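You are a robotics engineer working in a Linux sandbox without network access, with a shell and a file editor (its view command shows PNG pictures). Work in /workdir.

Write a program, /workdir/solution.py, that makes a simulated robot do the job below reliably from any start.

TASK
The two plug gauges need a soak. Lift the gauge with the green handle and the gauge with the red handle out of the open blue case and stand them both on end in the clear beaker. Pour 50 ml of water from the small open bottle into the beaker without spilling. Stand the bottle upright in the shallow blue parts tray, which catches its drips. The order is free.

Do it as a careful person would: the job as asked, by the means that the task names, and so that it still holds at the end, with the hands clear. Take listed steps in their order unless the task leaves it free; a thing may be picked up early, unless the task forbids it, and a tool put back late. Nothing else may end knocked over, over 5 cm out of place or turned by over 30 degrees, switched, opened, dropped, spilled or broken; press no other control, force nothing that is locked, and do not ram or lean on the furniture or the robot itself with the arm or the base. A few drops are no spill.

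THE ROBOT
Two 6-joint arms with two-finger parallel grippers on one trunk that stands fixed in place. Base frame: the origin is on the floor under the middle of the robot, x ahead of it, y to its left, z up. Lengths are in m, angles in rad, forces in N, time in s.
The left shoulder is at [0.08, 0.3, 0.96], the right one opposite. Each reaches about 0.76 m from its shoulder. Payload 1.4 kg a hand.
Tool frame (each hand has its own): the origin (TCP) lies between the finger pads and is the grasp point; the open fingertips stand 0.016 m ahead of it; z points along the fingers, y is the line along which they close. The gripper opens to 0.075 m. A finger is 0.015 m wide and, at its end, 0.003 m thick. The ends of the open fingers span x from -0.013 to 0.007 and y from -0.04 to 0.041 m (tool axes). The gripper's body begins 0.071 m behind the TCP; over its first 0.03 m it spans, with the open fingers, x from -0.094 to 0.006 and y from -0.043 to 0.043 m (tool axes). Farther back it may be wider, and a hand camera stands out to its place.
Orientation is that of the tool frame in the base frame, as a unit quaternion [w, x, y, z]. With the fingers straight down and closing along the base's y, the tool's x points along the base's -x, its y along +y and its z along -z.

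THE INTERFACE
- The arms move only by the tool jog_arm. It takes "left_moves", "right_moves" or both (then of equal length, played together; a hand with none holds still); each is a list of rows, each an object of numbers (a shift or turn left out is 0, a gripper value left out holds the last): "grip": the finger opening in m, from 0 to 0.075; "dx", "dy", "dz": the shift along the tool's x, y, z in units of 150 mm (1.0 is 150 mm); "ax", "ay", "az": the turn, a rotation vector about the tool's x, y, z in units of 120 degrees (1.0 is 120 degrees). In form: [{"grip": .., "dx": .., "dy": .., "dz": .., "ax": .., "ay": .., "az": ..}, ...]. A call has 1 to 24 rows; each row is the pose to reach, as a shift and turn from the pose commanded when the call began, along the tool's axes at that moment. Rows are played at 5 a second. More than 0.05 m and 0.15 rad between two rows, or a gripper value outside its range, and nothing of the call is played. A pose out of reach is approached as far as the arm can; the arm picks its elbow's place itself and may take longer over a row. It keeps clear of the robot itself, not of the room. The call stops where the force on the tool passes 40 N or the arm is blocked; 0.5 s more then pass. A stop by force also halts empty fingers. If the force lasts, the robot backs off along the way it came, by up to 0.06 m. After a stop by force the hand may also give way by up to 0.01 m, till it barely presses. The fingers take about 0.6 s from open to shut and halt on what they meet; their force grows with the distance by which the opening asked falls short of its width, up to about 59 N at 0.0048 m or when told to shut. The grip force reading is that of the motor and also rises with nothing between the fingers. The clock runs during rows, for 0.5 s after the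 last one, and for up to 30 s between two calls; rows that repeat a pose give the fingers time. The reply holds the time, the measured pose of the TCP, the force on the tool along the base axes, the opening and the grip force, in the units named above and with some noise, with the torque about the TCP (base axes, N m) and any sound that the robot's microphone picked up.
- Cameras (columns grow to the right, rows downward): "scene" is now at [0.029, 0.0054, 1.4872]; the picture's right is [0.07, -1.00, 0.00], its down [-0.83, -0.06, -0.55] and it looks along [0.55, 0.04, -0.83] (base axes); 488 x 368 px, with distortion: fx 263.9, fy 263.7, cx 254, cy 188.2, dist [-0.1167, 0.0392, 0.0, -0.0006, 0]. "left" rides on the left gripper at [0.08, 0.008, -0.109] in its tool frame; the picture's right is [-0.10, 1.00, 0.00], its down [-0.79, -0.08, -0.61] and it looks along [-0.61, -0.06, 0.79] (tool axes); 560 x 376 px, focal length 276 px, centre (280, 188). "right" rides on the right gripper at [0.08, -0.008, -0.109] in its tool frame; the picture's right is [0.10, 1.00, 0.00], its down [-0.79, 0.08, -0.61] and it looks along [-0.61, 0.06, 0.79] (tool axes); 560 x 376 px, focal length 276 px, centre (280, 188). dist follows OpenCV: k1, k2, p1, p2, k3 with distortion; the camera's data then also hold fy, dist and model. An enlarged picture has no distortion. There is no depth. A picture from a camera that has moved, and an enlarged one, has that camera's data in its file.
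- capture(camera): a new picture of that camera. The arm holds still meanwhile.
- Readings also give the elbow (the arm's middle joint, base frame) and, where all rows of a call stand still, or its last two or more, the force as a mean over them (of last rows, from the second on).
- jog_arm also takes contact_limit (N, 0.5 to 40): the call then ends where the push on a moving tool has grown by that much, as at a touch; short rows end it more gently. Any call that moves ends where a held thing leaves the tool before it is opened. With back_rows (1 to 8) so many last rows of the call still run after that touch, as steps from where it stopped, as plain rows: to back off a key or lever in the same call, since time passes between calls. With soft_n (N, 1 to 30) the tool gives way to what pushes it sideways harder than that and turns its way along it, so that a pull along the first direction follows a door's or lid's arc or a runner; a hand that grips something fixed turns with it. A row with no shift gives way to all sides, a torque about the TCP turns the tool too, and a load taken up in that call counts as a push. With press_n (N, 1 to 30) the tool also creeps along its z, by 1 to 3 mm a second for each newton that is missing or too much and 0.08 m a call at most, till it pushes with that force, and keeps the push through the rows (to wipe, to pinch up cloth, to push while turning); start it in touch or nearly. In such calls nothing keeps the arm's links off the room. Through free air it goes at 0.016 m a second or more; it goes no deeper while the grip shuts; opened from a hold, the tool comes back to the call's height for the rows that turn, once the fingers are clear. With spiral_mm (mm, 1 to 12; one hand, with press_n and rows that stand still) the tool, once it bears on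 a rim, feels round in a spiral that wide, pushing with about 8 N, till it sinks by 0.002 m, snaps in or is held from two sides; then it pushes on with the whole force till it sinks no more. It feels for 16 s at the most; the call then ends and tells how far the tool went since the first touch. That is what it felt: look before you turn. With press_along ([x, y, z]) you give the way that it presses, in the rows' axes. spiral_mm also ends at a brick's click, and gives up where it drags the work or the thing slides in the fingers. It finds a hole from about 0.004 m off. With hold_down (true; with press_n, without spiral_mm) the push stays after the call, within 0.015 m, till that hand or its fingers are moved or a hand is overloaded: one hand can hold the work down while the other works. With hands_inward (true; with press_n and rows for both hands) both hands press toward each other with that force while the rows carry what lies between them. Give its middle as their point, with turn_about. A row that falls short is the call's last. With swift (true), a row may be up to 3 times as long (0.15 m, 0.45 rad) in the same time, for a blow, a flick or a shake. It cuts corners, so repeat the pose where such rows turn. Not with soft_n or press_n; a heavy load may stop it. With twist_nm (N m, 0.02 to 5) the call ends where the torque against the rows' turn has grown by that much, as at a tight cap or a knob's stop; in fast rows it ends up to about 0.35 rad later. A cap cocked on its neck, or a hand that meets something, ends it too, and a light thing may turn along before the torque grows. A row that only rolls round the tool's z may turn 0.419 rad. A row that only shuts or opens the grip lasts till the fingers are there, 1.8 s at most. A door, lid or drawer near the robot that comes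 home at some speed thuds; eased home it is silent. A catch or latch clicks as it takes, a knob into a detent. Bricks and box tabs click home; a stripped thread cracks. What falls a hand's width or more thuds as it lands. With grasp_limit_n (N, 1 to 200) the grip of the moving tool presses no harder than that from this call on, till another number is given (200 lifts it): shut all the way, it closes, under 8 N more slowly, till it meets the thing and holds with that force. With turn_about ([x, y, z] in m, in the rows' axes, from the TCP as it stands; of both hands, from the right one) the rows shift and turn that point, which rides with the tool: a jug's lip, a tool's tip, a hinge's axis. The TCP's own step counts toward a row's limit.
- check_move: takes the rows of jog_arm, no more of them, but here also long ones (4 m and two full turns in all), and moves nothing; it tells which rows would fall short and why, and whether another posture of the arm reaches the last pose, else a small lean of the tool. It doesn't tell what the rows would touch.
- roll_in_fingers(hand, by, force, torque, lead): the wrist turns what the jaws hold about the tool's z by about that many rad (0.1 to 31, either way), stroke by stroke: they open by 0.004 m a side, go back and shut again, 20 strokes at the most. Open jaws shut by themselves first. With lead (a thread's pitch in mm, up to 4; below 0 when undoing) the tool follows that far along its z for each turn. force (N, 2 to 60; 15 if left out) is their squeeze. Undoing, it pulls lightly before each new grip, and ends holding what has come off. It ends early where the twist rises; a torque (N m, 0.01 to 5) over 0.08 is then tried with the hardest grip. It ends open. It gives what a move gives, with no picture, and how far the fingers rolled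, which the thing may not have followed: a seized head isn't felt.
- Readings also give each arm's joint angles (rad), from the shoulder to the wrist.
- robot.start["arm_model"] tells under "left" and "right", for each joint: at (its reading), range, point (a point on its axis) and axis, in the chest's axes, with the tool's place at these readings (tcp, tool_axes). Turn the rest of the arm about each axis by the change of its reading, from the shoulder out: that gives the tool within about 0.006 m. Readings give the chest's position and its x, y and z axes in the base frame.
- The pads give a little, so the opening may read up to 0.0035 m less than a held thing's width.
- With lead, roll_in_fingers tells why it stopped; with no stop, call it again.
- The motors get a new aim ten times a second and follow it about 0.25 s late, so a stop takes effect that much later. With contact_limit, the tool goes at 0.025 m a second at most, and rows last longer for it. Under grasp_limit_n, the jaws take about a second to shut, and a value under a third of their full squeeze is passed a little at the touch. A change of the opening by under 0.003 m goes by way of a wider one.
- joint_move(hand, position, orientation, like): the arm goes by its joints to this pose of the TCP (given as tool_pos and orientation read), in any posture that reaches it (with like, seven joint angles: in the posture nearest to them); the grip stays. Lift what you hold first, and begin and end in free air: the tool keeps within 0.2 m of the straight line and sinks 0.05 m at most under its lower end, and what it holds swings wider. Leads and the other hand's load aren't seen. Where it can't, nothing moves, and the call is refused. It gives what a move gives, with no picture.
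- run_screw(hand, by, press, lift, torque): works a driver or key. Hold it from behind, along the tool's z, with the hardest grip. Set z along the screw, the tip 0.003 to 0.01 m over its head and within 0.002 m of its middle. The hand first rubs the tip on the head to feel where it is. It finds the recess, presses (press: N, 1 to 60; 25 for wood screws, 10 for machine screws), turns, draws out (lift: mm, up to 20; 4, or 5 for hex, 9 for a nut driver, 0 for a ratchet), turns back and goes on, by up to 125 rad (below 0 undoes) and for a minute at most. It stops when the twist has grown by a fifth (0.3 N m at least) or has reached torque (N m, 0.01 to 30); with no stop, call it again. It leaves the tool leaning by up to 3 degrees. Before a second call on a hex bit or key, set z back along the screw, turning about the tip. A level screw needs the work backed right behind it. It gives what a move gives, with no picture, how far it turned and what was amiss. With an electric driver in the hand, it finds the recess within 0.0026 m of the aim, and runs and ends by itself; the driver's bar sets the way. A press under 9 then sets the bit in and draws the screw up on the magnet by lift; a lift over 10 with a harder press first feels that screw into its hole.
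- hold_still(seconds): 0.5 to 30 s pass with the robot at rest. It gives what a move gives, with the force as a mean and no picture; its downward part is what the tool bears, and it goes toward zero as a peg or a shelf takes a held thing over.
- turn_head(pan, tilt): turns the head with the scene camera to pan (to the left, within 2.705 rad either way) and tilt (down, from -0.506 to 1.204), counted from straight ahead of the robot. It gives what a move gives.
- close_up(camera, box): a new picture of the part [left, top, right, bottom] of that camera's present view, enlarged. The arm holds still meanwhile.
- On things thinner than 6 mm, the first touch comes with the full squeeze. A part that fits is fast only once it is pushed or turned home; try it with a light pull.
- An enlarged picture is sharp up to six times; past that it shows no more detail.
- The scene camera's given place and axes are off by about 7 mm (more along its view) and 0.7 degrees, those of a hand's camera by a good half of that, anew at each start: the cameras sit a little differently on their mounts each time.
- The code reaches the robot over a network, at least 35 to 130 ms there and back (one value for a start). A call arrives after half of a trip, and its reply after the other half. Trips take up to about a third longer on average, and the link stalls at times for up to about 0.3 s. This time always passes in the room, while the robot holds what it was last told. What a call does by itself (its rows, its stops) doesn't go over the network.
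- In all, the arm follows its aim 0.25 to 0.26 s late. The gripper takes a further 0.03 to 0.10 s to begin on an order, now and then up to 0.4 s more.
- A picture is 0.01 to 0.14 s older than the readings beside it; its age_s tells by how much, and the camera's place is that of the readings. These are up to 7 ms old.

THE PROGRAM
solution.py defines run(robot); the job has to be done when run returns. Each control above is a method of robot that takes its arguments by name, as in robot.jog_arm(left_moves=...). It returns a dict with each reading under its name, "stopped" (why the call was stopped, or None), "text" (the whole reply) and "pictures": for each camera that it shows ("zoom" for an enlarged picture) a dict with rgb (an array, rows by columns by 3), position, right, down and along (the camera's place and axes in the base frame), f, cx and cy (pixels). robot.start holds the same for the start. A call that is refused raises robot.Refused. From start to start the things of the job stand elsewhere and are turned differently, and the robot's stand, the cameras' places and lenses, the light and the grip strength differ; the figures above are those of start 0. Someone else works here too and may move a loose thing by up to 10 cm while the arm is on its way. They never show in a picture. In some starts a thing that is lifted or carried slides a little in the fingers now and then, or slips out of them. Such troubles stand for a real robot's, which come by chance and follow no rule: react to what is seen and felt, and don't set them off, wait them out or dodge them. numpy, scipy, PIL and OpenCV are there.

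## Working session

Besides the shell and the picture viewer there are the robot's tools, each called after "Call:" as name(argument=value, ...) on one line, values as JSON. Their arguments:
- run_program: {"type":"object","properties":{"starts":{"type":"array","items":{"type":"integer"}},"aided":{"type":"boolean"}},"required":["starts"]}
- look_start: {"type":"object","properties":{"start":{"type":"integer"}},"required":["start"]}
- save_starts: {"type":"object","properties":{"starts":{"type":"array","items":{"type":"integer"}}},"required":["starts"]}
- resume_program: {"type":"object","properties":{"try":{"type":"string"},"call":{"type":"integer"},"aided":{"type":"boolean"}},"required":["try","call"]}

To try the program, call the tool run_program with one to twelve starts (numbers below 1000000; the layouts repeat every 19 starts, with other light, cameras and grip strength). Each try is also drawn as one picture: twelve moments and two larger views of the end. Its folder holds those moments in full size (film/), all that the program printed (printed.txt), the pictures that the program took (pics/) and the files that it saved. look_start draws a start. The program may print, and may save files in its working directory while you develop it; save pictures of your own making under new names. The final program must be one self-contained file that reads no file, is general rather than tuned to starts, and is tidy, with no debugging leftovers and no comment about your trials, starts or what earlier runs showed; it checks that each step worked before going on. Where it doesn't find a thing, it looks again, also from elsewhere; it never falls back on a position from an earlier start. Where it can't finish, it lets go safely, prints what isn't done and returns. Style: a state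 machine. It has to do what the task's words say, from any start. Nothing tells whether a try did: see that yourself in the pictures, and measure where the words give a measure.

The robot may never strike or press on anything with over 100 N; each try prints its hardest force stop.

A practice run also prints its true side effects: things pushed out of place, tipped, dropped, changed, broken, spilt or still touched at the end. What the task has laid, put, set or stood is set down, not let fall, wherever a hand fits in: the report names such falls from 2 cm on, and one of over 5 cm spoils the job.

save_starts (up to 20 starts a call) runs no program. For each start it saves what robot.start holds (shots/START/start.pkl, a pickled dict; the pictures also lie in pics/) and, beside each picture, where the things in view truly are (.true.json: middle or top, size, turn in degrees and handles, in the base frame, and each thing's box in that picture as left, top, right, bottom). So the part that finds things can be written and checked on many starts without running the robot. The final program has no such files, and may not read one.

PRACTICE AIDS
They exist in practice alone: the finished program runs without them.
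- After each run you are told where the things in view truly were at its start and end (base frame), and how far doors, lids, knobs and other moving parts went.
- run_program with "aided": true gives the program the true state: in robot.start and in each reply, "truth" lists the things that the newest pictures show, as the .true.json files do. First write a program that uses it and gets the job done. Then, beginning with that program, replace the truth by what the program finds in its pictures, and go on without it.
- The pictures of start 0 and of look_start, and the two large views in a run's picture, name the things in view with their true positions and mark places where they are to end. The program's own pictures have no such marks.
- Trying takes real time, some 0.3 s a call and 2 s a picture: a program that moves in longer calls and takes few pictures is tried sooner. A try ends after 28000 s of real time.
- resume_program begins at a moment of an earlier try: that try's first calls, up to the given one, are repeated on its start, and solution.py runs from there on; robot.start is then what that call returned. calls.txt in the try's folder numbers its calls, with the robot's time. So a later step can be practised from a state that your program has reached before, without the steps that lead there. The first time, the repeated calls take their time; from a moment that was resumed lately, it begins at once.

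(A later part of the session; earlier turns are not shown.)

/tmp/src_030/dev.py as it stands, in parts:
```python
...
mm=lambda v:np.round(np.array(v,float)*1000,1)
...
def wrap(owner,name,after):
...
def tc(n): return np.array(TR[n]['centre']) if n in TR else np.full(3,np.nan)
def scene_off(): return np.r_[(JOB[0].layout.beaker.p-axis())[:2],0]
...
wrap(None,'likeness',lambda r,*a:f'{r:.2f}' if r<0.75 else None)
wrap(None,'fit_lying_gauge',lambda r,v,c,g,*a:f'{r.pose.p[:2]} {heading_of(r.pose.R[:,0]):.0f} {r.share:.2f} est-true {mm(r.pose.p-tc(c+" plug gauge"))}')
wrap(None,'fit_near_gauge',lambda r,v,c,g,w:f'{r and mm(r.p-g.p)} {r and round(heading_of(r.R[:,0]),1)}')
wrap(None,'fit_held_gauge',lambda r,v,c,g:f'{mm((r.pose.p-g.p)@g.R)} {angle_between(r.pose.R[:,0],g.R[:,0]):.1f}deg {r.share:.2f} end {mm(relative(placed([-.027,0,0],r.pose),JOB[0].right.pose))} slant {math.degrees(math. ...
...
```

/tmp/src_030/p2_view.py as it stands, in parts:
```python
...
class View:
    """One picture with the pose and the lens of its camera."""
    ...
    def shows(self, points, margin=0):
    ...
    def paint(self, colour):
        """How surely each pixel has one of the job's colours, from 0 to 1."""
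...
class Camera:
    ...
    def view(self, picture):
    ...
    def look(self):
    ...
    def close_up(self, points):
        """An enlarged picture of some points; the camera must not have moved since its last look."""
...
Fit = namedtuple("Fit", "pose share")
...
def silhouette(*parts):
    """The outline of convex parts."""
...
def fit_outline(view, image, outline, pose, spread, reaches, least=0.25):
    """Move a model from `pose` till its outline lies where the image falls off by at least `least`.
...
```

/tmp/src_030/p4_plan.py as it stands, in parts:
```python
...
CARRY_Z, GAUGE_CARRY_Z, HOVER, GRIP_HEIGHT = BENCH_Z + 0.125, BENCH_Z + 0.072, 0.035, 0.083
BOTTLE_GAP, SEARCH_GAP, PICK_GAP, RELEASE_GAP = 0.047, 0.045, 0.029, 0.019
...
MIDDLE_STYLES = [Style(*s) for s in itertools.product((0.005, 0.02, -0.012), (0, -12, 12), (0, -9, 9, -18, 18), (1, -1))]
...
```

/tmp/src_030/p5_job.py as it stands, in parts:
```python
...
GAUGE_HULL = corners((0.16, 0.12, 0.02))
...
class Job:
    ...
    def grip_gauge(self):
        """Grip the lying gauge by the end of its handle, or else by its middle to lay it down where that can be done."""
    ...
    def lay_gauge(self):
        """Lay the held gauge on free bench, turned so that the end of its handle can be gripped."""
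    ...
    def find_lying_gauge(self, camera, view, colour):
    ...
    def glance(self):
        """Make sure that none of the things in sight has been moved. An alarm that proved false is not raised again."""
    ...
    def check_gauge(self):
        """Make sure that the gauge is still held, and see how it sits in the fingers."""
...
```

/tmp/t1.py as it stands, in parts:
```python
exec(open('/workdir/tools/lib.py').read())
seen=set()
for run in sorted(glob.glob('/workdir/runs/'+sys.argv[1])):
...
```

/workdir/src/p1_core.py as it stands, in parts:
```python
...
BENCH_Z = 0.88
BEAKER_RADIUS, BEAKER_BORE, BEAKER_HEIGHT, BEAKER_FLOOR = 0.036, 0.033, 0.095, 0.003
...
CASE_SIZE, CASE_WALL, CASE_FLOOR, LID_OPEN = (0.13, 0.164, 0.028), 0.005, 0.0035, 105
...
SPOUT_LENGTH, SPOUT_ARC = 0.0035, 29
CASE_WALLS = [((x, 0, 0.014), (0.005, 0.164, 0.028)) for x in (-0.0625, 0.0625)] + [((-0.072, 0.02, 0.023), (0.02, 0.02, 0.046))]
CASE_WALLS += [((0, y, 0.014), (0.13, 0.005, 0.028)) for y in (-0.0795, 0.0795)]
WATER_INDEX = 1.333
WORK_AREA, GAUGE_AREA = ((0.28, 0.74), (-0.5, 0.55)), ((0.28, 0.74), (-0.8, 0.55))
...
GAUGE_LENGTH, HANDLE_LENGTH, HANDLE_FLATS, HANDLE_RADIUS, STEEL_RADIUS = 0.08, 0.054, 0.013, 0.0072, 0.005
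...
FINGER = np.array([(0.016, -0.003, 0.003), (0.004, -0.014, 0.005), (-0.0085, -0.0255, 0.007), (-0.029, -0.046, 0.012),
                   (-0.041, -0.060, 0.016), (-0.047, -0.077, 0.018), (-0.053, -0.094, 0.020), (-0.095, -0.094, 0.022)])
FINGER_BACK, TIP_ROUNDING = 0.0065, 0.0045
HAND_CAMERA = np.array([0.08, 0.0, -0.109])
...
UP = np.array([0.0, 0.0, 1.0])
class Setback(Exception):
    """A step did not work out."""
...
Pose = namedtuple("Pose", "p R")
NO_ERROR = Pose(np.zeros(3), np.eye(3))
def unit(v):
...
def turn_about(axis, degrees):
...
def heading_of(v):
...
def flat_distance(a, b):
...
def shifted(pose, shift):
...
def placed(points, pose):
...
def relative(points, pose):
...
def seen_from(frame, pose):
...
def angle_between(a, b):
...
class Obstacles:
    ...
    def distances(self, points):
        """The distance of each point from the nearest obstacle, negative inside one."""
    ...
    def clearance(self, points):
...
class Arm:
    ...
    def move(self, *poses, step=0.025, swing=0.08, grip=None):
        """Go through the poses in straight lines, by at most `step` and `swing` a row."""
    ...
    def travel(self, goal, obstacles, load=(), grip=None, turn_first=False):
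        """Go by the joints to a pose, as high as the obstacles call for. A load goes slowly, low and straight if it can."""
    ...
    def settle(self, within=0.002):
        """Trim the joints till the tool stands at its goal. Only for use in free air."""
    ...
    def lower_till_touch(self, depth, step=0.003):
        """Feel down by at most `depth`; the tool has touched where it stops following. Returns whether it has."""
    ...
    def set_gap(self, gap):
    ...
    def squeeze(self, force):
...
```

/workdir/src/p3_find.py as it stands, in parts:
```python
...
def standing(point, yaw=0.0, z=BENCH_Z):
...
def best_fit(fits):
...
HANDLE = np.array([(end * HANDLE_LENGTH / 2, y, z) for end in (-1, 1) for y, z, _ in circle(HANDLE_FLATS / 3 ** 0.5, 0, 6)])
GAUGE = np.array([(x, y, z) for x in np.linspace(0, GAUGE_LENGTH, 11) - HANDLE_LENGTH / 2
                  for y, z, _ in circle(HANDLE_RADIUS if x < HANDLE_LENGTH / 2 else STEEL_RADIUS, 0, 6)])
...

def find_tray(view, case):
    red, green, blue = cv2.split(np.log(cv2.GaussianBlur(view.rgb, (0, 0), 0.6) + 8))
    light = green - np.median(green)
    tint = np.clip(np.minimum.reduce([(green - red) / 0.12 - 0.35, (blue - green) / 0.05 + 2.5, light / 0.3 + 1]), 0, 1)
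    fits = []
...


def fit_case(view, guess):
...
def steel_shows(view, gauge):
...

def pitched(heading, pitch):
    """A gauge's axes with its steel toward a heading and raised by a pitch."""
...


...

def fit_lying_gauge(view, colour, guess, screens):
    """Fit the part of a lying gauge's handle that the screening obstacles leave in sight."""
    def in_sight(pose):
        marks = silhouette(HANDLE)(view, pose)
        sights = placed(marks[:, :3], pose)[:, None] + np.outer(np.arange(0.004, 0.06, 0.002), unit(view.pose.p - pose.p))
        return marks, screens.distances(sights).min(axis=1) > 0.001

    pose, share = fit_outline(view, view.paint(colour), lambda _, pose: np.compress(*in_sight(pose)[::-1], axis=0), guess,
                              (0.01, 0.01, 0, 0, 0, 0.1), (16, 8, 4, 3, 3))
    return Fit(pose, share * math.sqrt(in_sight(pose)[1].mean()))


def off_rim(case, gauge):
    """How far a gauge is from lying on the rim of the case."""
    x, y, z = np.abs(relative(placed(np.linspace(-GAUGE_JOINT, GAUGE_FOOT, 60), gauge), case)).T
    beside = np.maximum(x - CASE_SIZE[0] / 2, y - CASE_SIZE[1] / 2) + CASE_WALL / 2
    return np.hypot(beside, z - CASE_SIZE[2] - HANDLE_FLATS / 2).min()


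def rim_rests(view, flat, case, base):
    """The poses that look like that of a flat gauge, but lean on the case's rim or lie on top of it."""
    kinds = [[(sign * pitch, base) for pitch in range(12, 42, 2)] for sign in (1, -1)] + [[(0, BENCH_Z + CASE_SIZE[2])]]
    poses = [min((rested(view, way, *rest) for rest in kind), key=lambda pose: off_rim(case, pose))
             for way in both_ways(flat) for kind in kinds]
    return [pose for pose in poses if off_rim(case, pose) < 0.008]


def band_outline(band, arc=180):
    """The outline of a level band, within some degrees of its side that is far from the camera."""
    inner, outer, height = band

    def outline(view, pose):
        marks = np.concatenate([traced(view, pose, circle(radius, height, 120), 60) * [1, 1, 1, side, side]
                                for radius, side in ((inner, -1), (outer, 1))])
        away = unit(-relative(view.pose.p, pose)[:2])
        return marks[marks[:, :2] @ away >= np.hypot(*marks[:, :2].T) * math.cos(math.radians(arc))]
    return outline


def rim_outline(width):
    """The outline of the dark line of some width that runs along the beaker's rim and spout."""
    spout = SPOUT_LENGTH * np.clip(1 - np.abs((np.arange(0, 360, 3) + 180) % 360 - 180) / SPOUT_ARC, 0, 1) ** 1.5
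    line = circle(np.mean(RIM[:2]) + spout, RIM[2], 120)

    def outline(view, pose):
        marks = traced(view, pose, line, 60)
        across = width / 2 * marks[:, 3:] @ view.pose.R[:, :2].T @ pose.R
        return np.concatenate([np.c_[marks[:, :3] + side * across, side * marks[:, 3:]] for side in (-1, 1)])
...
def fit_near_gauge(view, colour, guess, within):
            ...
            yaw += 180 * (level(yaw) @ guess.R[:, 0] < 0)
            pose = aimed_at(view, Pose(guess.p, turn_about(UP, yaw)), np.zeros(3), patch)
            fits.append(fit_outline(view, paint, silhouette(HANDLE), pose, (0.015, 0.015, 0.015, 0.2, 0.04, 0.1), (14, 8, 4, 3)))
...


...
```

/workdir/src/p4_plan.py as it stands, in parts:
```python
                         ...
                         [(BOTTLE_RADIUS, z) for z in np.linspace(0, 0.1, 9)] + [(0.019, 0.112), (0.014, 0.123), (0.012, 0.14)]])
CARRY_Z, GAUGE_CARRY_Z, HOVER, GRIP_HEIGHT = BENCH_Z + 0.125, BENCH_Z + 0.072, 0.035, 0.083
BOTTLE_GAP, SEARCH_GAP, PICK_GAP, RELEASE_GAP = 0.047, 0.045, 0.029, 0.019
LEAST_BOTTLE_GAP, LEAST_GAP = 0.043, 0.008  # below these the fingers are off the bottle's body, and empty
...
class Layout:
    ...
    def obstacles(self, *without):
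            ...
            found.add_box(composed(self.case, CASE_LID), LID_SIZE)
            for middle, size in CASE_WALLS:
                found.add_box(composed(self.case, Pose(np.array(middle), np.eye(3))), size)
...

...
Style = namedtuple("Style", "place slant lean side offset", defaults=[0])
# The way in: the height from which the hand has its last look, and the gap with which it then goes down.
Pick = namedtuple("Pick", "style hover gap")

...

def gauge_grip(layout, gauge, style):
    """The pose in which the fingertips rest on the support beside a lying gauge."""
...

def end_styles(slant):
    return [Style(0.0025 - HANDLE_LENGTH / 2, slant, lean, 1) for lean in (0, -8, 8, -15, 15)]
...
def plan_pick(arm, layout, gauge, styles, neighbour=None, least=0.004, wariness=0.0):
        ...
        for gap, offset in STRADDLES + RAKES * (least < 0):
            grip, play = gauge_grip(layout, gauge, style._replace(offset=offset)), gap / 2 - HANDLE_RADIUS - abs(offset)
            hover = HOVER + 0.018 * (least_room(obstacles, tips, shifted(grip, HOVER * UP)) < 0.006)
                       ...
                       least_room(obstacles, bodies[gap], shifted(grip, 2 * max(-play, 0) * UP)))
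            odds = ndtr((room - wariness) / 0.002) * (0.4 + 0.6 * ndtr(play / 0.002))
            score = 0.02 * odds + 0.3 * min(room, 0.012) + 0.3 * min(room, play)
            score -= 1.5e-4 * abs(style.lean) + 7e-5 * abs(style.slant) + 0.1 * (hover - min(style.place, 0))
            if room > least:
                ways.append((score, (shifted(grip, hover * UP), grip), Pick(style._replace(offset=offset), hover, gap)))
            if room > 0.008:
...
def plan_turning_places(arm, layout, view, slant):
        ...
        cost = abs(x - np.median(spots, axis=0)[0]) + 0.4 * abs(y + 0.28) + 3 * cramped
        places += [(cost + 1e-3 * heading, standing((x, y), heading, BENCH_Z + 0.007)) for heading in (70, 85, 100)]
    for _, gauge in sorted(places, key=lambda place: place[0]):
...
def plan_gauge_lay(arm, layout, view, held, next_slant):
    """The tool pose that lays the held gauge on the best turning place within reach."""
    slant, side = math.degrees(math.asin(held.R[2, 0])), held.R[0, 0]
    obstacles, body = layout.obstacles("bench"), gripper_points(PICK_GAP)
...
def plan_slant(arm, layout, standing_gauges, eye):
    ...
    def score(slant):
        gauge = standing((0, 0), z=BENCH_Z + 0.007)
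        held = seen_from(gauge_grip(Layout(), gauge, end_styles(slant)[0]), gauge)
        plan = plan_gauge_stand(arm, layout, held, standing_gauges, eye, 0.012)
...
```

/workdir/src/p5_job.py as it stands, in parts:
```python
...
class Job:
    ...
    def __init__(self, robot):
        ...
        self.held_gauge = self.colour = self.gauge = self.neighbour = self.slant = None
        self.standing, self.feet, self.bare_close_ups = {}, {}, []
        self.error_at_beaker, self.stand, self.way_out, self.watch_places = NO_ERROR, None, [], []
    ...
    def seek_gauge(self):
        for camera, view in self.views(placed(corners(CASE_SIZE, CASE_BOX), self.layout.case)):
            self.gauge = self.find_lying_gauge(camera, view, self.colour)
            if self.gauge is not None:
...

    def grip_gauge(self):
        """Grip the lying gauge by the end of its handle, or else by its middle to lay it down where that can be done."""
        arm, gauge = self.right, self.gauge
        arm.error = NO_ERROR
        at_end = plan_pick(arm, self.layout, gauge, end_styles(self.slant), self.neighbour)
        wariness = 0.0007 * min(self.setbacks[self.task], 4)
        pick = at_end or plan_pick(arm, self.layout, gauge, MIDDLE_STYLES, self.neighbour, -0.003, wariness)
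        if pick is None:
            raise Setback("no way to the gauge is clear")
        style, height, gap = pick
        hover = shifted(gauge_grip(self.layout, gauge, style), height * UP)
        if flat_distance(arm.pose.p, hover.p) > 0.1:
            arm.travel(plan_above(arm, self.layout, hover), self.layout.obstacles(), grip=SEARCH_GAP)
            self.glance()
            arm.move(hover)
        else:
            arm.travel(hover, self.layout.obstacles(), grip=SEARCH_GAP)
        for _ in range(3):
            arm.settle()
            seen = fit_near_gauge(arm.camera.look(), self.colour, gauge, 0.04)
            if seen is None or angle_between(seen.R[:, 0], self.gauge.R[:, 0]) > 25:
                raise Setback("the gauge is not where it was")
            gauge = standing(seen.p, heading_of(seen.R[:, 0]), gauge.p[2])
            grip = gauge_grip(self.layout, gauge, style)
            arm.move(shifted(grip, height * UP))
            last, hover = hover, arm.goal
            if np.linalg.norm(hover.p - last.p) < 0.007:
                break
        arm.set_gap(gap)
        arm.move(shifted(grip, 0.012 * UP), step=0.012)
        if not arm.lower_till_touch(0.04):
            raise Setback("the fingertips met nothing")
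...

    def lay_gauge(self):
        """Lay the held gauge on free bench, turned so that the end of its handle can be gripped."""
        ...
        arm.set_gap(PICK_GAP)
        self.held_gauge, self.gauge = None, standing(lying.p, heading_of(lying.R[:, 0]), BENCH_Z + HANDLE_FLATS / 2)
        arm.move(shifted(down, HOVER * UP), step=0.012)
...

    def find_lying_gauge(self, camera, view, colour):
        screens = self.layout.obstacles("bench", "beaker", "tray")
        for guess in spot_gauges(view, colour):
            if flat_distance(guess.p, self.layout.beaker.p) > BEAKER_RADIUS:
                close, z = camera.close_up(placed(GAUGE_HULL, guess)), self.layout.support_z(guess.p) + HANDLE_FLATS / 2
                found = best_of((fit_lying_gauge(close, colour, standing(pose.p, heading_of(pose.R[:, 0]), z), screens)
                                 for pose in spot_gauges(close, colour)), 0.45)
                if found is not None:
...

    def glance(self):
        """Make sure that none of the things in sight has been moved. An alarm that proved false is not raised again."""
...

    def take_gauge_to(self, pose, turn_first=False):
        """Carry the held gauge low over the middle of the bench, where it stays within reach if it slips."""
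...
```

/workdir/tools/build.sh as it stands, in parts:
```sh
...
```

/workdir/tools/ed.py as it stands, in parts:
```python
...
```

View /workdir/view/a.png

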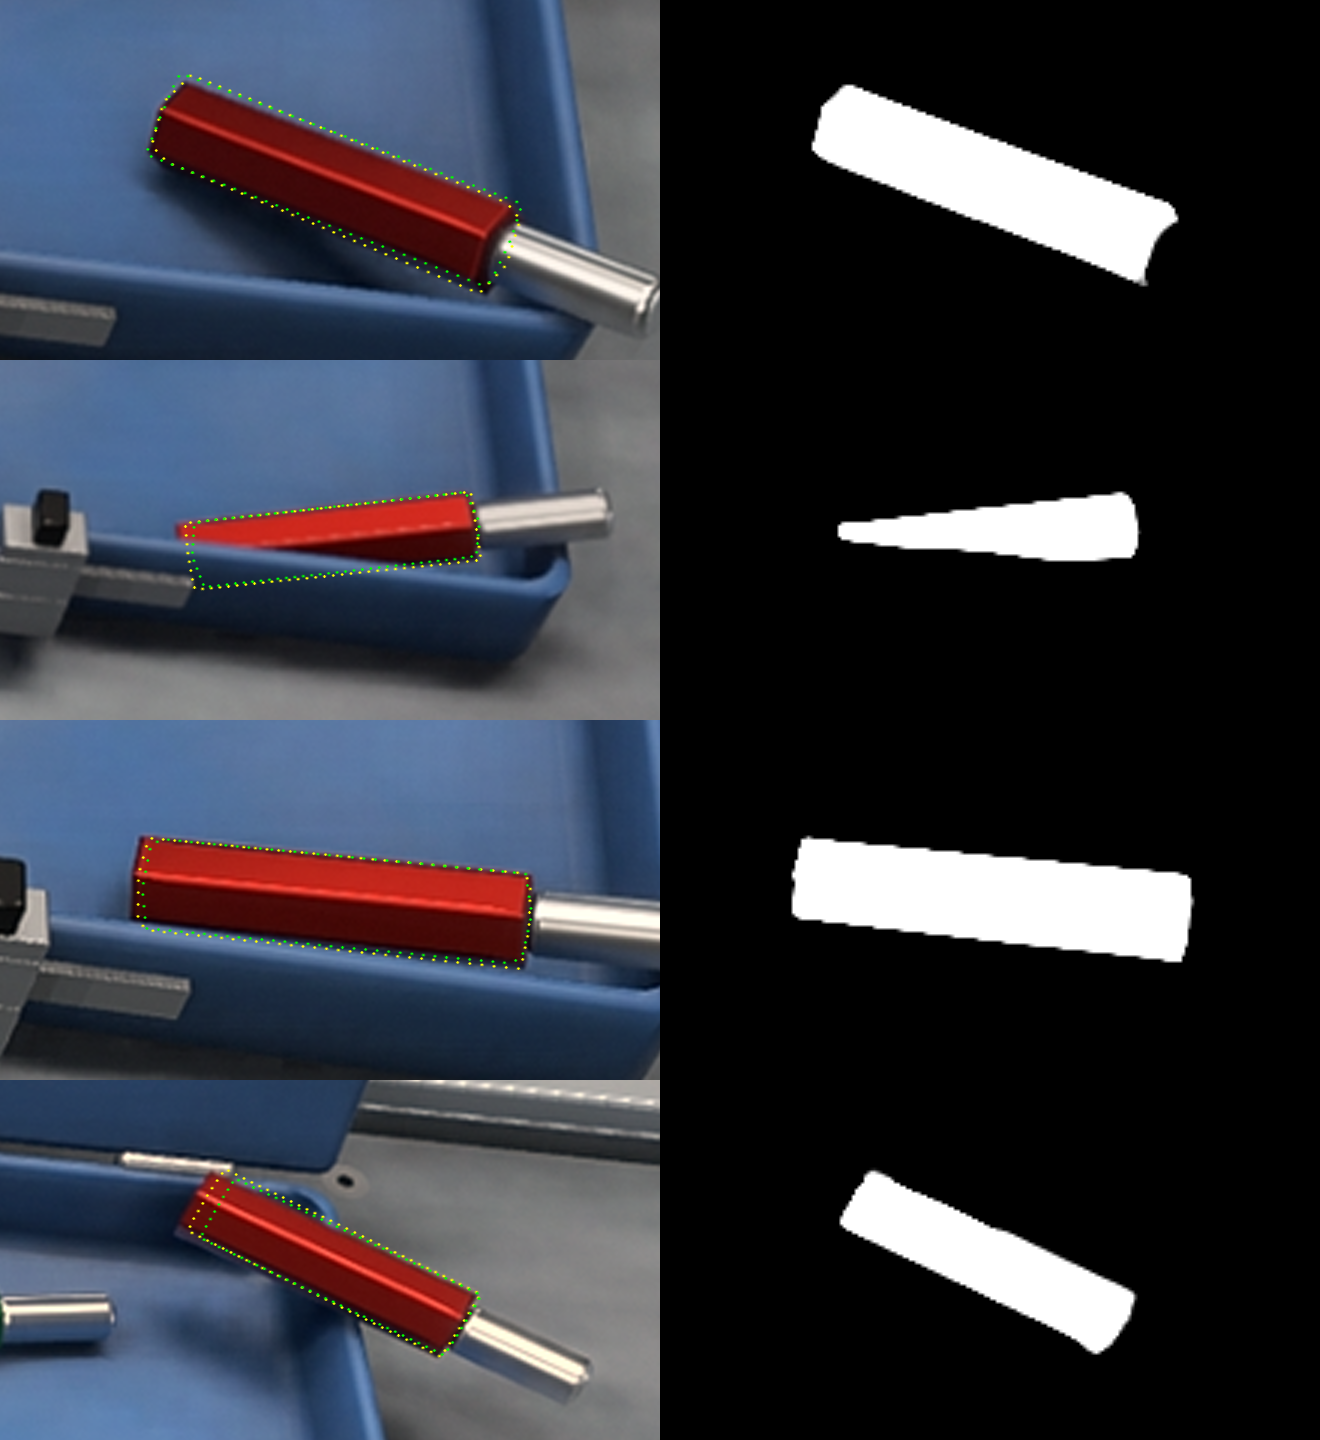

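```bash
cd /workdir && cat > /tmp/e2.py <<'EOF'
exec(open('/workdir/tools/ed.py').read())
sub('p3_find',
(('def fit_lying_gauge(','def off_rim('),'''def fit_lying_gauge(view, colour, guess, screens):
    """Fit the part of a lying gauge's handle that the screening obstacles leave in sight."""
    def in_sight(pose):
        marks = silhouette(HANDLE)(view, pose)
        sights = placed(marks[:, :3], pose)[:, None] + np.outer(np.arange(0.004, 0.06, 0.002), unit(view.pose.p - pose.p))
        return marks, screens.distances(sights).min(axis=1) > 0.001

    pose, share = fit_outline(view, view.paint(colour), lambda _, pose: np.compress(*in_sight(pose)[::-1], axis=0), guess,
                              (0.01, 0.01, 0, ROLL, 0, 0.1), (16, 8, 4, 3, 3))
    return Fit(Pose(pose.p, pitched(heading_of(pose.R[:, 0]), pitch_of(guess))), share * math.sqrt(in_sight(pose)[1].mean()))


'''))
EOF
python /tmp/e2.py; sed -i 's/^seen=set()/seen=set(); ROLL=float(sys.argv[2])/' /tmp/t1.py; python /tmp/t1.py '030_*' 0.3 | grep -v -E '\| $'; python /tmp/t1.py '02[89]_*' 0.3 | grep -v -E '\| $'
```

```text
030_start1 52 red z 0.89 tilt 90 flat 0.99 cut 2.2 | 20 z0.903 s0.86 off0.5 | 0 z0.914 s0.89 off0.4
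030_start1 64 red z 0.903 tilt 145 flat 0.86 cut -2.2 | 20 z0.903 s0.88 off0.3 | 0 z0.914 s0.82 off0.3
030_start1 111 red z 0.903 tilt 145 flat 0.89 cut -2.0 | 20 z0.903 s0.88 off0.2 | 0 z0.914 s0.82 off0.6
030_start1 121 green z 0.89 tilt 30 flat 0.90 cut 21.0 | 20 z0.903 s0.89 off4.7 | 0 z0.914 s0.78 off5.2
030_start1 122 red z 0.903 tilt 145 flat 0.80 cut -1.9 | 20 z0.904 s0.88 off1.0 | 0 z0.914 s0.80 off0.3
030_start1 131 green z 0.89 tilt 30 flat 0.84 cut 19.4 | 20 z0.903 s0.87 off2.7 | 0 z0.914 s0.75 off2.6
030_start1 132 red z 0.902 tilt 146 flat 0.79 cut -2.1 | 20 z0.901 s0.91 off0.9 | 0 z0.914 s0.72 off0.3
030_start15 76 red z 0.89 tilt 30 flat 0.88 cut 18.8 | 0 z0.914 s0.84 off4.2
030_start15 87 red z 0.89 tilt 30 flat 0.99 cut 2.9 | 18 z0.901 s0.90 off6.4 | 0 z0.914 s0.85 off0.3
030_start16 20 red z 0.89 tilt 30 flat 0.84 cut 12.3 | 24 z0.906 s0.82 off0.1 | -40 z0.923 s0.82 off5.1 | 0 z0.914 s0.80 off0.3
030_start16 31 red z 0.89 tilt 90 flat 0.91 cut 12.6 | 18 z0.902 s0.90 off2.5 | 0 z0.914 s0.95 off0.3
030_start16 54 red z 0.914 tilt 90 flat 0.64 cut 1.9 | 0 z0.914 s0.89 off0.3 | 40 z0.921 s0.64 off2.6
030_start16 101 green z 0.89 tilt 30 flat 0.84 cut 5.5 | -20 z0.898 s0.88 off7.1 | 0 z0.914 s0.72 off0.3
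030_start3 70 red z 0.89 tilt 90 flat 0.58 cut 6.5 | -38 z0.909 s0.42 off0.4 | 0 z0.914 s0.00 off3.0
030_start3 79 red z 0.89 tilt 90 flat 0.88 cut 6.5 | -22 z0.902 s0.77 off7.1 | 0 z0.914 s0.77 off4.0 | -40 z0.908 s0.62 off7.4
030_start6 20 red z 0.89 tilt 30 flat 0.90 cut 2.2 | -20 z0.901 s0.84 off0.1 | 0 z0.914 s0.82 off0.3
030_start6 30 red z 0.903 tilt 90 flat 0.72 cut -1.9 | 40 z0.906 s0.39 off1.2 | 22 z0.904 s0.67 off1.2 | 0 z0.914 s0.65 off0.3
030_start6 41 red z 0.903 tilt 90 flat 0.70 cut -2.3 | 40 z0.915 s0.33 off1.3 | 20 z0.903 s0.66 off1.0 | 0 z0.914 s0.54 off0.3
030_start6 52 red z 0.903 tilt 90 flat 0.69 cut -2.3 | -36 z0.904 s0.43 off0.8 | 0 z0.914 s0.57 off0.3
030_start6 85 red z 0.89 tilt 90 flat 0.82 cut 18.8 | 0 z0.914 s0.80 off0.7
030_start6 96 red z 0.886 tilt 30 flat 0.91 cut 11.0 | 22 z0.901 s0.97 off1.5 | 0 z0.914 s0.89 off0.3
030_start7 31 red z 0.902 tilt 146 flat 0.66 cut -2.3 | 20 z0.903 s0.68 off1.2 | -22 z0.900 s0.64 off3.5 | 0 z0.914 s0.97 off0.3
030_start7 49 red z 0.902 tilt 146 flat 0.63 cut -2.4 | 18 z0.902 s0.66 off0.9 | -22 z0.904 s0.75 off3.0 | 0 z0.914 s0.97 off0.3
030_start7 72 red z 0.903 tilt 145 flat 0.72 cut 19.0 | 0 z0.914 s0.69 off1.2 | 22 z0.900 s0.88 off0.9
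029_start44 79 red z 0.89 tilt 30 flat 0.60 cut 8.0 | 40 z0.908 s0.56 off0.2 | -38 z0.918 s0.56 off0.3 | 0 z0.914 s0.51 off0.3
029_start44 89 red z 0.89 tilt 30 flat 0.54 cut 6.2 | 40 z0.910 s0.32 off3.8 | -20 z0.901 s0.51 off0.3 | 0 z0.914 s0.45 off0.3
029_start44 99 red z 0.89 tilt 30 flat 0.49 cut 3.2 | -40 z0.913 s0.32 off5.1 | 40 z0.912 s0.00 off4.0 | -18 z0.900 s0.00 off2.3 | 0 z0.914 s0.00 off1.6
029_start44 116 red z 0.89 tilt 30 flat 0.00 cut 3.7 | 16 z0.901 s0.00 off5.3 | -40 z0.903 s0.37 off4.1 | -16 z0.902 s0.55 off2.4
029_start46 109 green z 0.89 tilt 30 flat 0.68 cut 7.0 | 40 z0.911 s0.57 off2.8 | 20 z0.903 s0.68 off0.2 | -38 z0.916 s0.74 off2.3 | 0 z0.914 s0.87 off1.2
029_start52 142 green z 0.89 tilt 30 flat 0.91 cut 2.1 | -20 z0.901 s0.90 off3.8 | 0 z0.914 s0.85 off0.6
029_start53 215 red z 0.886 tilt 150 flat 0.89 cut 10.7 | -22 z0.899 s0.83 off0.7 | 0 z0.914 s0.81 off0.3
029_start54 219 green z 0.89 tilt 30 flat 0.90 cut 22.8 | 20 z0.903 s0.90 off5.2 | 0 z0.914 s0.79 off6.4
```

```bash
cd /workdir && cat > /tmp/e3.py <<'EOF'
exec(open('/workdir/tools/ed.py').read())
sub('p3_find',
('(0.01, 0.01, 0, ROLL, 0, 0.1)','(0.01, 0.01, 0, 0.3, 0, 0.1)'),
('''def pitched(heading''','''def pitched(heading'''),
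(('def off_rim(','def band_outline('),'''def off_rim(case, gauge):
    """How far a gauge is from lying on the rim of the case."""
    x, y, z = np.abs(relative(placed(GAUGE_AXIS, gauge), case)).T
    beside = np.maximum(x - CASE_SIZE[0] / 2, y - CASE_SIZE[1] / 2) + CASE_WALL / 2
    return np.hypot(beside, z - CASE_SIZE[2] - HANDLE_FLATS / 2).min()


def leaning_poses(view, flat, case, base):
    """The poses that look like that of a flat gauge, but have one end on a base and lean on the case's rim."""
    poses = [min((rested(view, way, sign * pitch, base) for pitch in range(14, 36, 2)), key=lambda pose: off_rim(case, pose))
             for way in both_ways(flat) for sign in (1, -1)]
    return [pose for pose in poses if off_rim(case, pose) < 0.006]


def count_alike(gauge, poses):
    return sum(np.linalg.norm(pose.p - gauge.p) < 0.004 and angle_between(pose.R[:, 0], gauge.R[:, 0]) < 6 for pose in poses)


def find_resting_gauge(view, colour, layout, missed):
    """A gauge that lies flat or leans on the case's rim; a pose at which it has been missed counts as less likely."""
    screens = layout.obstacles("bench", "beaker", "tray")
    flat, share = best_fit(fit_lying_gauge(view, colour, rested(view, guess, 0, layout.support_z(guess.p)), screens)
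                           for guess in spot_gauges(view, colour))
    if share < 0.45:
        return None
    flat = max(both_ways(flat), key=lambda way: steel_shows(view, way))
    cuts_wall = screens.clearance(placed(GAUGE_AXIS, flat)) < 0.0005
    fits = [Fit(flat, share + (-0.15 if cuts_wall else 0.1))]
    for guess in leaning_poses(view, flat, layout.case, layout.support_z(flat.p)):
        pose, share = fit_lying_gauge(view, colour, guess, screens)
        fits.append(Fit(pose, (share - 10 * off_rim(layout.case, pose)) * steel_shows(view, pose)))
    return max(fits, key=lambda fit: fit.share - 0.12 * count_alike(fit.pose, missed)).pose


'''),
('''GAUGE = np.array([(x, y, z) for x in''','''GAUGE = np.array([(x, y, z) for x in'''),
('''0, 0])


def find_tray''','''0, 0])
GAUGE_AXIS = np.linspace(-GAUGE_JOINT, GAUGE_FOOT, 60)


def find_tray'''),
('''Pose(guess.p, turn_about(UP, yaw)), np.zeros(3), patch)''','''Pose(guess.p, pitched(yaw, pitch_of(guess))), np.zeros(3), patch)'''),
)
sub('p4_plan',
('''CARRY_Z, GAUGE_CARRY_Z, HOVER, GRIP_HEIGHT = BENCH_Z + 0.125, BENCH_Z + 0.072, 0.035, 0.083
''','''CARRY_Z, GAUGE_CARRY_Z, LYING_Z = BENCH_Z + 0.125, BENCH_Z + 0.072, BENCH_Z + HANDLE_FLATS / 2
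HOVER, HIGH_HOVER, GRIP_HEIGHT = 0.035, 0.053, 0.083
'''),
('''# The way in: the height from which the hand has its last look, and the gap with which it then goes down.
Pick = namedtuple("Pick", "style hover gap")''','''# The way in: the heights from which the hand has its first and its last look, and the gap with which it then goes down.
Pick = namedtuple("Pick", "style first last gap")'''),
(('def gauge_grip(','def end_styles'),'''def gauge_grip(gauge, style):
    """The pose in which the fingertips stand beside a lying gauge, level with the underside of its handle."""
    place, slant, lean, side, offset = style
    R = over_gauge(heading_of(gauge.R[:, 0]), slant, lean, side)
    return Pose(placed([place, offset, 0], gauge) - HANDLE_FLATS / 2 * UP - R @ FINGERTIP, R)


'''),
(('''            grip, play = gauge_grip(layout''','''            odds = ndtr'''),'''            grip, play = gauge_grip(gauge, style._replace(offset=offset)), gap / 2 - HANDLE_RADIUS - abs(offset)
            low_room = least_room(obstacles, tips, shifted(grip, HOVER * UP))
            first, last = (HOVER if low_room > needed else HIGH_HOVER for needed in (0.025, 0.006))
            room = min(least_room(obstacles, tips, shifted(grip, last * UP)),
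                       least_room(obstacles, bodies[gap], shifted(grip, 2 * max(-play, 0) * UP)))
'''),
('0.1 * (hover - min(style.place, 0))','0.1 * (last - min(style.place, 0))'),
('(shifted(grip, hover * UP), grip), Pick(style._replace(offset=offset), hover, gap)))','(shifted(grip, first * UP), grip), Pick(style._replace(offset=offset), first, last, gap)))'),
('standing((x, y), heading, BENCH_Z + 0.007)','standing((x, y), heading, LYING_Z)'),
('''    slant, side = math.degrees(math.asin(held.R[2, 0])), held.R[0, 0]''','''    slant, side = np.clip(math.degrees(math.asin(held.R[2, 0])), -12, 34), held.R[0, 0]'''),
('''        gauge = standing((0, 0), z=BENCH_Z + 0.007)
        held = seen_from(gauge_grip(Layout(), gauge, end_styles(slant)[0]), gauge)''','''        gauge = standing((0, 0), z=LYING_Z)
        held = seen_from(gauge_grip(gauge, end_styles(slant)[0]), gauge)'''),
)
sub('p1_core',
('FINGER_BACK, TIP_ROUNDING = 0.0065, 0.0045','FINGERTIP, FINGER_BACK, TIP_ROUNDING = np.array([FINGER[0, 1], 0, FINGER[0, 0]]), 0.0065, 0.0045'),
(('CASE_WALLS = [','WATER_INDEX'),'''CASE_WALLS = [((x, 0, 0.014), (CASE_WALL, 0.164, 0.028)) for x in (-0.0625, 0.0625)]
CASE_WALLS += [((0, y, 0.014), (0.13, CASE_WALL, 0.028)) for y in (-0.0795, 0.0795)]
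CASE_CATCH = (-0.072, 0.02, 0.023), (0.02, 0.02, 0.046)  # middle and size, like the walls
'''))
sub('p4_plan',('for middle, size in CASE_WALLS:','for middle, size in (*CASE_WALLS, CASE_CATCH):'))
sub('p5_job',
('self.standing, self.feet, self.bare_close_ups = {}, {}, []','self.standing, self.feet, self.missed, self.bare_close_ups = {}, {}, [], []'),
('self.gauge = self.find_lying_gauge(camera, view, self.colour)','self.gauge = self.find_lying_gauge(camera, view, self.colour)'),
(('    def grip_gauge(self):','    def lay_gauge(self):'),'''    def grip_gauge(self):
        """Grip the lying gauge by the end of its handle, or else by its middle to lay it down where that can be done."""
        arm, layout, wariness = self.right, self.layout, 0.0007 * min(len(self.missed), 4)
        arm.error = NO_ERROR
        lies_flat = abs(pitch_of(self.gauge)) < 5
        at_end = lies_flat and plan_pick(arm, layout, self.gauge, end_styles(self.slant), self.neighbour)
        pick = at_end or plan_pick(arm, layout, self.gauge, MIDDLE_STYLES, self.neighbour, -0.003, wariness)
        self.missed.append(self.gauge)  # till it is in the fingers
        if pick is None:
            raise Setback("no way to the gauge is clear")
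        gauge = self.hover_over_gauge(pick)
        grip, hover = gauge_grip(gauge, pick.style), arm.goal
        arm.set_gap(pick.gap)
        arm.move(shifted(grip, 0.012 * UP), step=0.012)
        if not arm.lower_till_touch(0.045):
            raise Setback("the fingertips met nothing")
        arm.squeeze(45)
        if not 0.0105 < arm.gap < 0.0165:
            if arm.gap > 0.002:
                arm.set_gap(pick.gap)
            raise Setback("the fingers missed the gauge's handle")
        if not lies_flat:
            grip = shifted(grip, min(arm.pose.p[2] + TIP_ROUNDING - grip.p[2], 0) * UP)
        self.held_gauge = seen_from(grip, Pose(gauge.p, gauge.R @ turn_about([1, 0, 0], 90 + pick.style.lean)))
        self.held_gauge.p[1] = 0
        self.feet[self.colour], self.missed = np.zeros(3), []
        arm.move(hover, step=0.012)
        self.check_gauge()
        return self.post_watch if at_end else self.lay_gauge

'''),
('heading_of(lying.R[:, 0]), BENCH_Z + HANDLE_FLATS / 2)','heading_of(lying.R[:, 0]), LYING_Z)'),
(('    def find_lying_gauge(','    def glance('),'''    def find_lying_gauge(self, camera, view, colour):
        guesses = [guess for guess in spot_gauges(view, colour) if flat_distance(guess.p, self.layout.beaker.p) > BEAKER_RADIUS]
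        finds = (find_resting_gauge(camera.close_up(placed(GAUGE_HULL, guess)), colour, self.layout, self.missed)
                 for guess in guesses)
        return next((gauge for gauge in finds if gauge is not None), None)

'''),
('''    def take_gauge_to(''','''    def hover_over_gauge(self, pick):
        """Bring the right hand over the lying gauge, guided by its own camera. Returns the gauge as that sees it."""
        arm, gauge = self.right, self.gauge
        hover = shifted(gauge_grip(gauge, pick.style), pick.first * UP)
        if flat_distance(arm.pose.p, hover.p) > 0.1:
            arm.travel(plan_above(arm, self.layout, hover), self.layout.obstacles(), grip=SEARCH_GAP)
            self.glance()
            arm.move(hover)
        else:
            arm.travel(hover, self.layout.obstacles(), grip=SEARCH_GAP)
        within = 0.065 if count_alike(gauge, self.missed) > 1 else 0.04
        for _ in range(4):
            arm.settle()
            seen = fit_near_gauge(arm.camera.look(), self.colour, gauge, within)
            if seen is None or angle_between(seen.R[:, 0], self.gauge.R[:, 0]) > 25:
                raise Setback("the gauge is not where it was")
            gauge = Pose(np.r_[seen.p[:2], gauge.p[2]], pitched(heading_of(seen.R[:, 0]), pitch_of(gauge)))
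            before, hover = hover, shifted(gauge_grip(gauge, pick.style), pick.last * UP)
            arm.move(shifted(hover, (before.p[2] - hover.p[2]) * UP), hover)
            if np.linalg.norm(hover.p - before.p) < 0.007:
                break
        return gauge

    def take_gauge_to('''))
EOF
python /tmp/e3.py && grep -n "steel_first\|gauge_grip(" src/p*.py src/dev.py src/x_*.py | cut -c1-140; cat > /tmp/t4.py <<'EOF'
exec(open('/workdir/tools/lib.py').read())
seen=set(); n=0
for run in sorted(sum((glob.glob('/workdir/runs/'+a) for a in sys.argv[1:]),[])):
    S=shots(os.path.basename(run))
    for i,s in enumerate(S):
        if s['tag']!='seek_gauge' or not s['zoom']: continue
        v=View(s['pic']); lay=lay_of(s)
        for c in('red','green'):
            t=s['truth'].get(c+' plug gauge')
            if not t or not v.shows(np.array(t['centre']),90) or flat_distance(t['centre'],lay.beaker.p)<.05: continue
            key=(run,c,tuple(np.round(t['centre'],3)))
            if key in seen: continue
            seen.add(key); g=find_resting_gauge(v,c,lay,[]); n+=1
            off=np.r_[(lay.beaker.p-beaker_axis(s['all']))[:2],0]
            e=g and (placed([.013,0,0],g)-t['centre']-off)*1000
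            if g is None or abs(pitch_of(g))>1 or t['centre'][2]>.893 or np.linalg.norm(e)>14: print(os.path.basename(run),i,c,t['centre'][2],g and (round(pitch_of(g)),e.round(0)))
print(n)
EOF
python /tmp/t4.py '030_*' '02[89]_*'
```

```text
src/p4_plan.py:184:def gauge_grip(gauge, style):
src/p4_plan.py:211:            grip, play = gauge_grip(gauge, style._replace(offset=offset)), gap / 2 - HANDLE_RADIUS - abs(offset)
src/p4_plan.py:357:        held = seen_from(gauge_grip(gauge, end_styles(slant)[0]), gauge)
src/p5_job.py:257:        grip, hover = gauge_grip(gauge, pick.style), arm.goal
src/p5_job.py:533:        hover = shifted(gauge_grip(gauge, pick.style), pick.first * UP)
src/p5_job.py:547:            before, hover = hover, shifted(gauge_grip(gauge, pick.style), pick.last * UP)
029_start44 116 red 0.89 None
029_start48 87 red 0.886 (0, array([ 7., 13.,  0.]))
029_start48 96 red 0.886 (0, array([ 6., 14.,  0.]))
030_start1 64 red 0.903 (20, array([ 3., -1.,  0.]))
030_start1 111 red 0.903 (20, array([ 3., -1.,  0.]))
030_start1 122 red 0.903 (20, array([ 3., -1.,  1.]))
030_start1 132 red 0.902 (20, array([ 3., -1., -1.]))
030_start16 54 red 0.914 (-34, array([ 12., -16., -14.]))
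030_start6 30 red 0.903 (22, array([ 1., -3.,  1.]))
030_start6 41 red 0.903 (20, array([ 2., -3., -0.]))
030_start6 52 red 0.903 (0, array([ 12.,  -7., -13.]))
030_start7 31 red 0.902 (20, array([-4., -2.,  1.]))
030_start7 49 red 0.902 (-22, array([-4.,  6.,  2.]))
030_start7 72 red 0.903 (22, array([ 2., -1., -3.]))
167
```

```bash
cd /workdir && cat > /tmp/t5.py <<'EOF'
exec(open('/workdir/tools/lib.py').read())
ims=[]
for run,i,c in (('029_start44',89,'red'),('029_start44',99,'red'),('029_start44',116,'red'),('030_start3',70,'red')):
    s=shots(run)[i]; v=View(s['pic']); lay=lay_of(s); scr=lay.obstacles('bench','beaker','tray')
    lay.case=fit_case(v,lay.case) if 0 else lay.case
    gs=spot_gauges(v,c); base=lay.support_z(gs[0].p)
    f=best_fit(fit_lying_gauge(v,c,rested(v,p,0,base),scr) for p in gs)
    img=draw(v,placed(silhouette(HANDLE)(v,f.pose)[:,:3],f.pose),sc=2)
    wall=np.array([(-.06,y,.028) for y in np.linspace(-.08,.08,40)]); img=draw(v,placed(wall,lay.case),(0,255,0),img,2)
    ims.append(img); print(f.share,lay.case.p,heading_of(lay.case.R[:,0]),relative(f.pose.p,lay.case))
mont('/workdir/view/a.png',ims,2,.8)
EOF
python /tmp/t5.py
```

```text
0.5361902647381804 [ 0.5331 -0.1472  0.88  ] -0.2779160016827667 [-0.0481  0.0104  0.0097]
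0.4609772228646444 [ 0.5434 -0.1454  0.88  ] -0.42899366605258865 [-0.051   0.0102  0.0097]
0.0 [ 0.5502 -0.15    0.88  ] -7.581531873792506 [-0.0537 -0.0021  0.0097]
0.5809475019311126 [ 0.4656 -0.0998  0.88  ] 0.08469851332973628 [-0.047   0.0174  0.0097]
```

View /workdir/view/a.png

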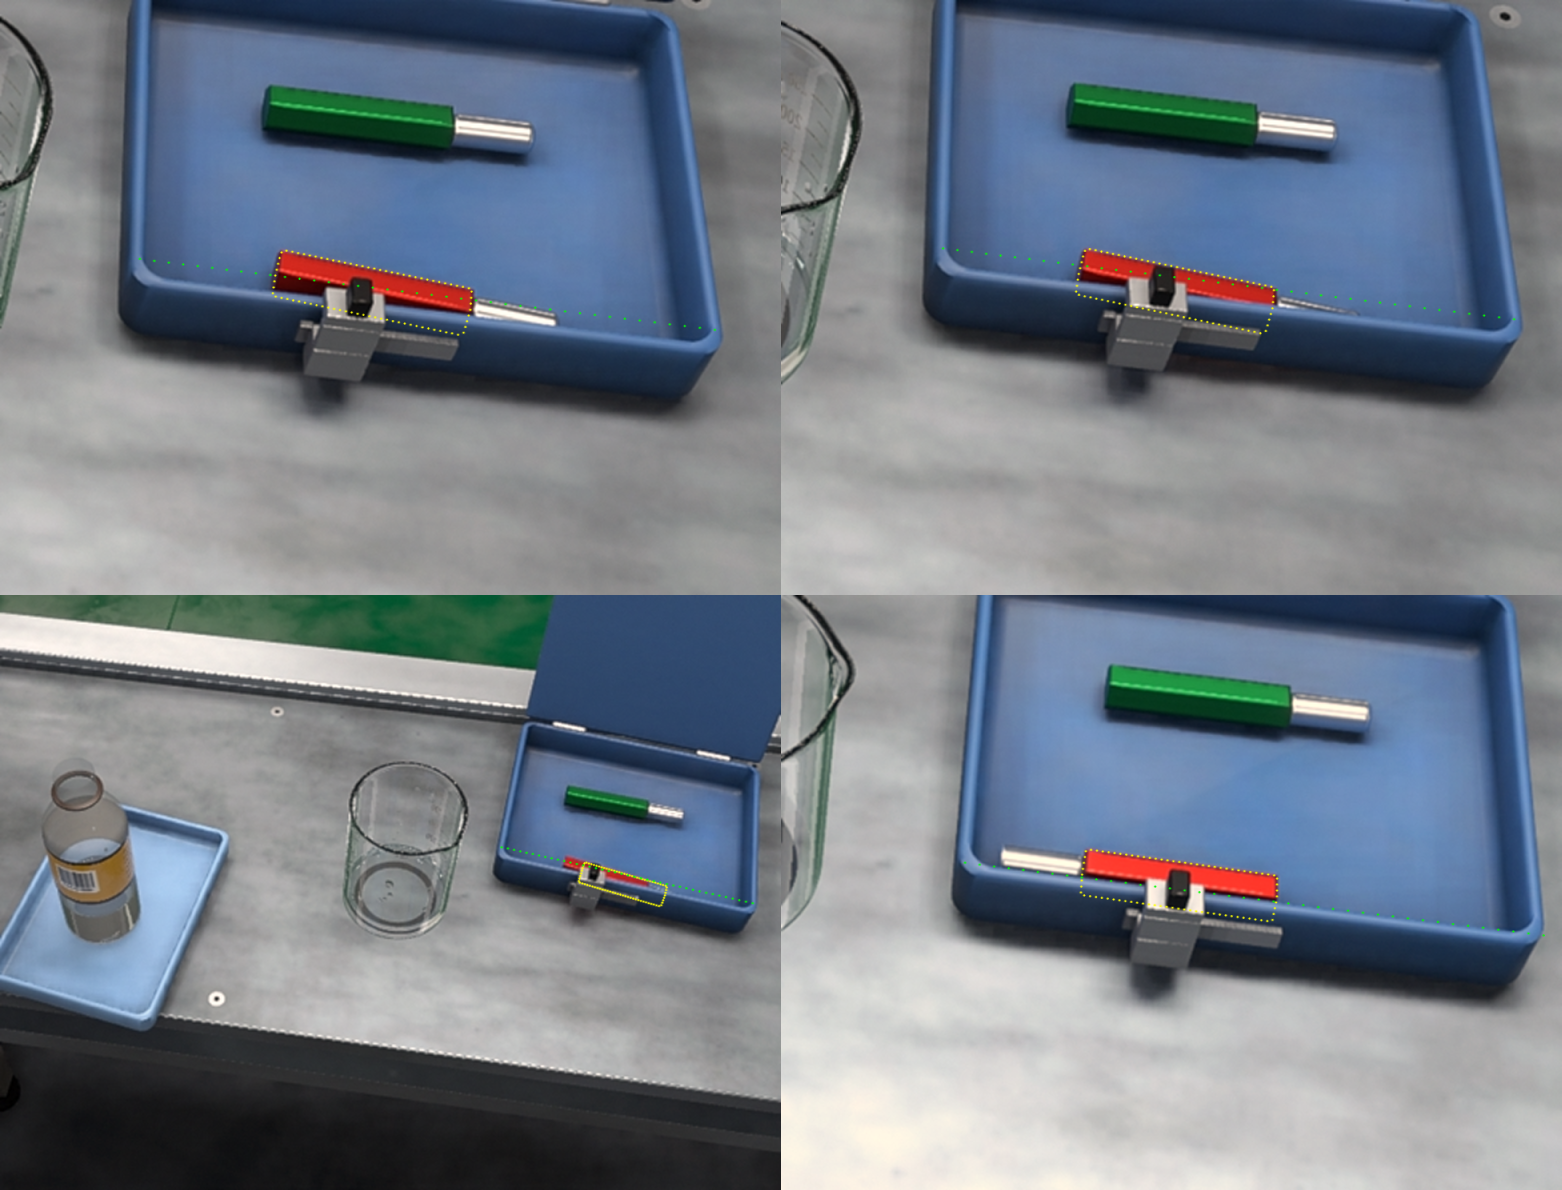

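```bash
cd /workdir && python - <<'EOF'
exec(open('/workdir/tools/ed.py').read())
sub('dev',(("wrap(None,'fit_lying_gauge'","wrap(None,'fit_near_gauge'"),"""wrap(None,'find_resting_gauge',lambda r,v,c,lay,m:r and f'{c} in case {mm(relative(r.p,lay.case))} {heading_of(r.R[:,0]):.0f} pitch {pitch_of(r):.0f} est-true {mm(placed([.013,0,0],r)-tc(c+" plug gauge")-scene_off())}' or 'None')\n"""))
EOF
tools/build.sh dev src/x_drop.py; cat > tools/dl.sh <<'EOF'
#!/bin/bash
for r in "$@"; do echo "== $r"; grep -E "DROP|PICKED|SETBACK|plan_pick|find_resting|CRASH|Error" /workdir/runs/$r/log.txt | awk '/find_resting/{if(n++>0)next} !/find_resting/{n=0} {print}' | sed 's/np.float64//g' | cut -c1-125; done
EOF
chmod +x tools/dl.sh
```

```text
2153 solution.py
```

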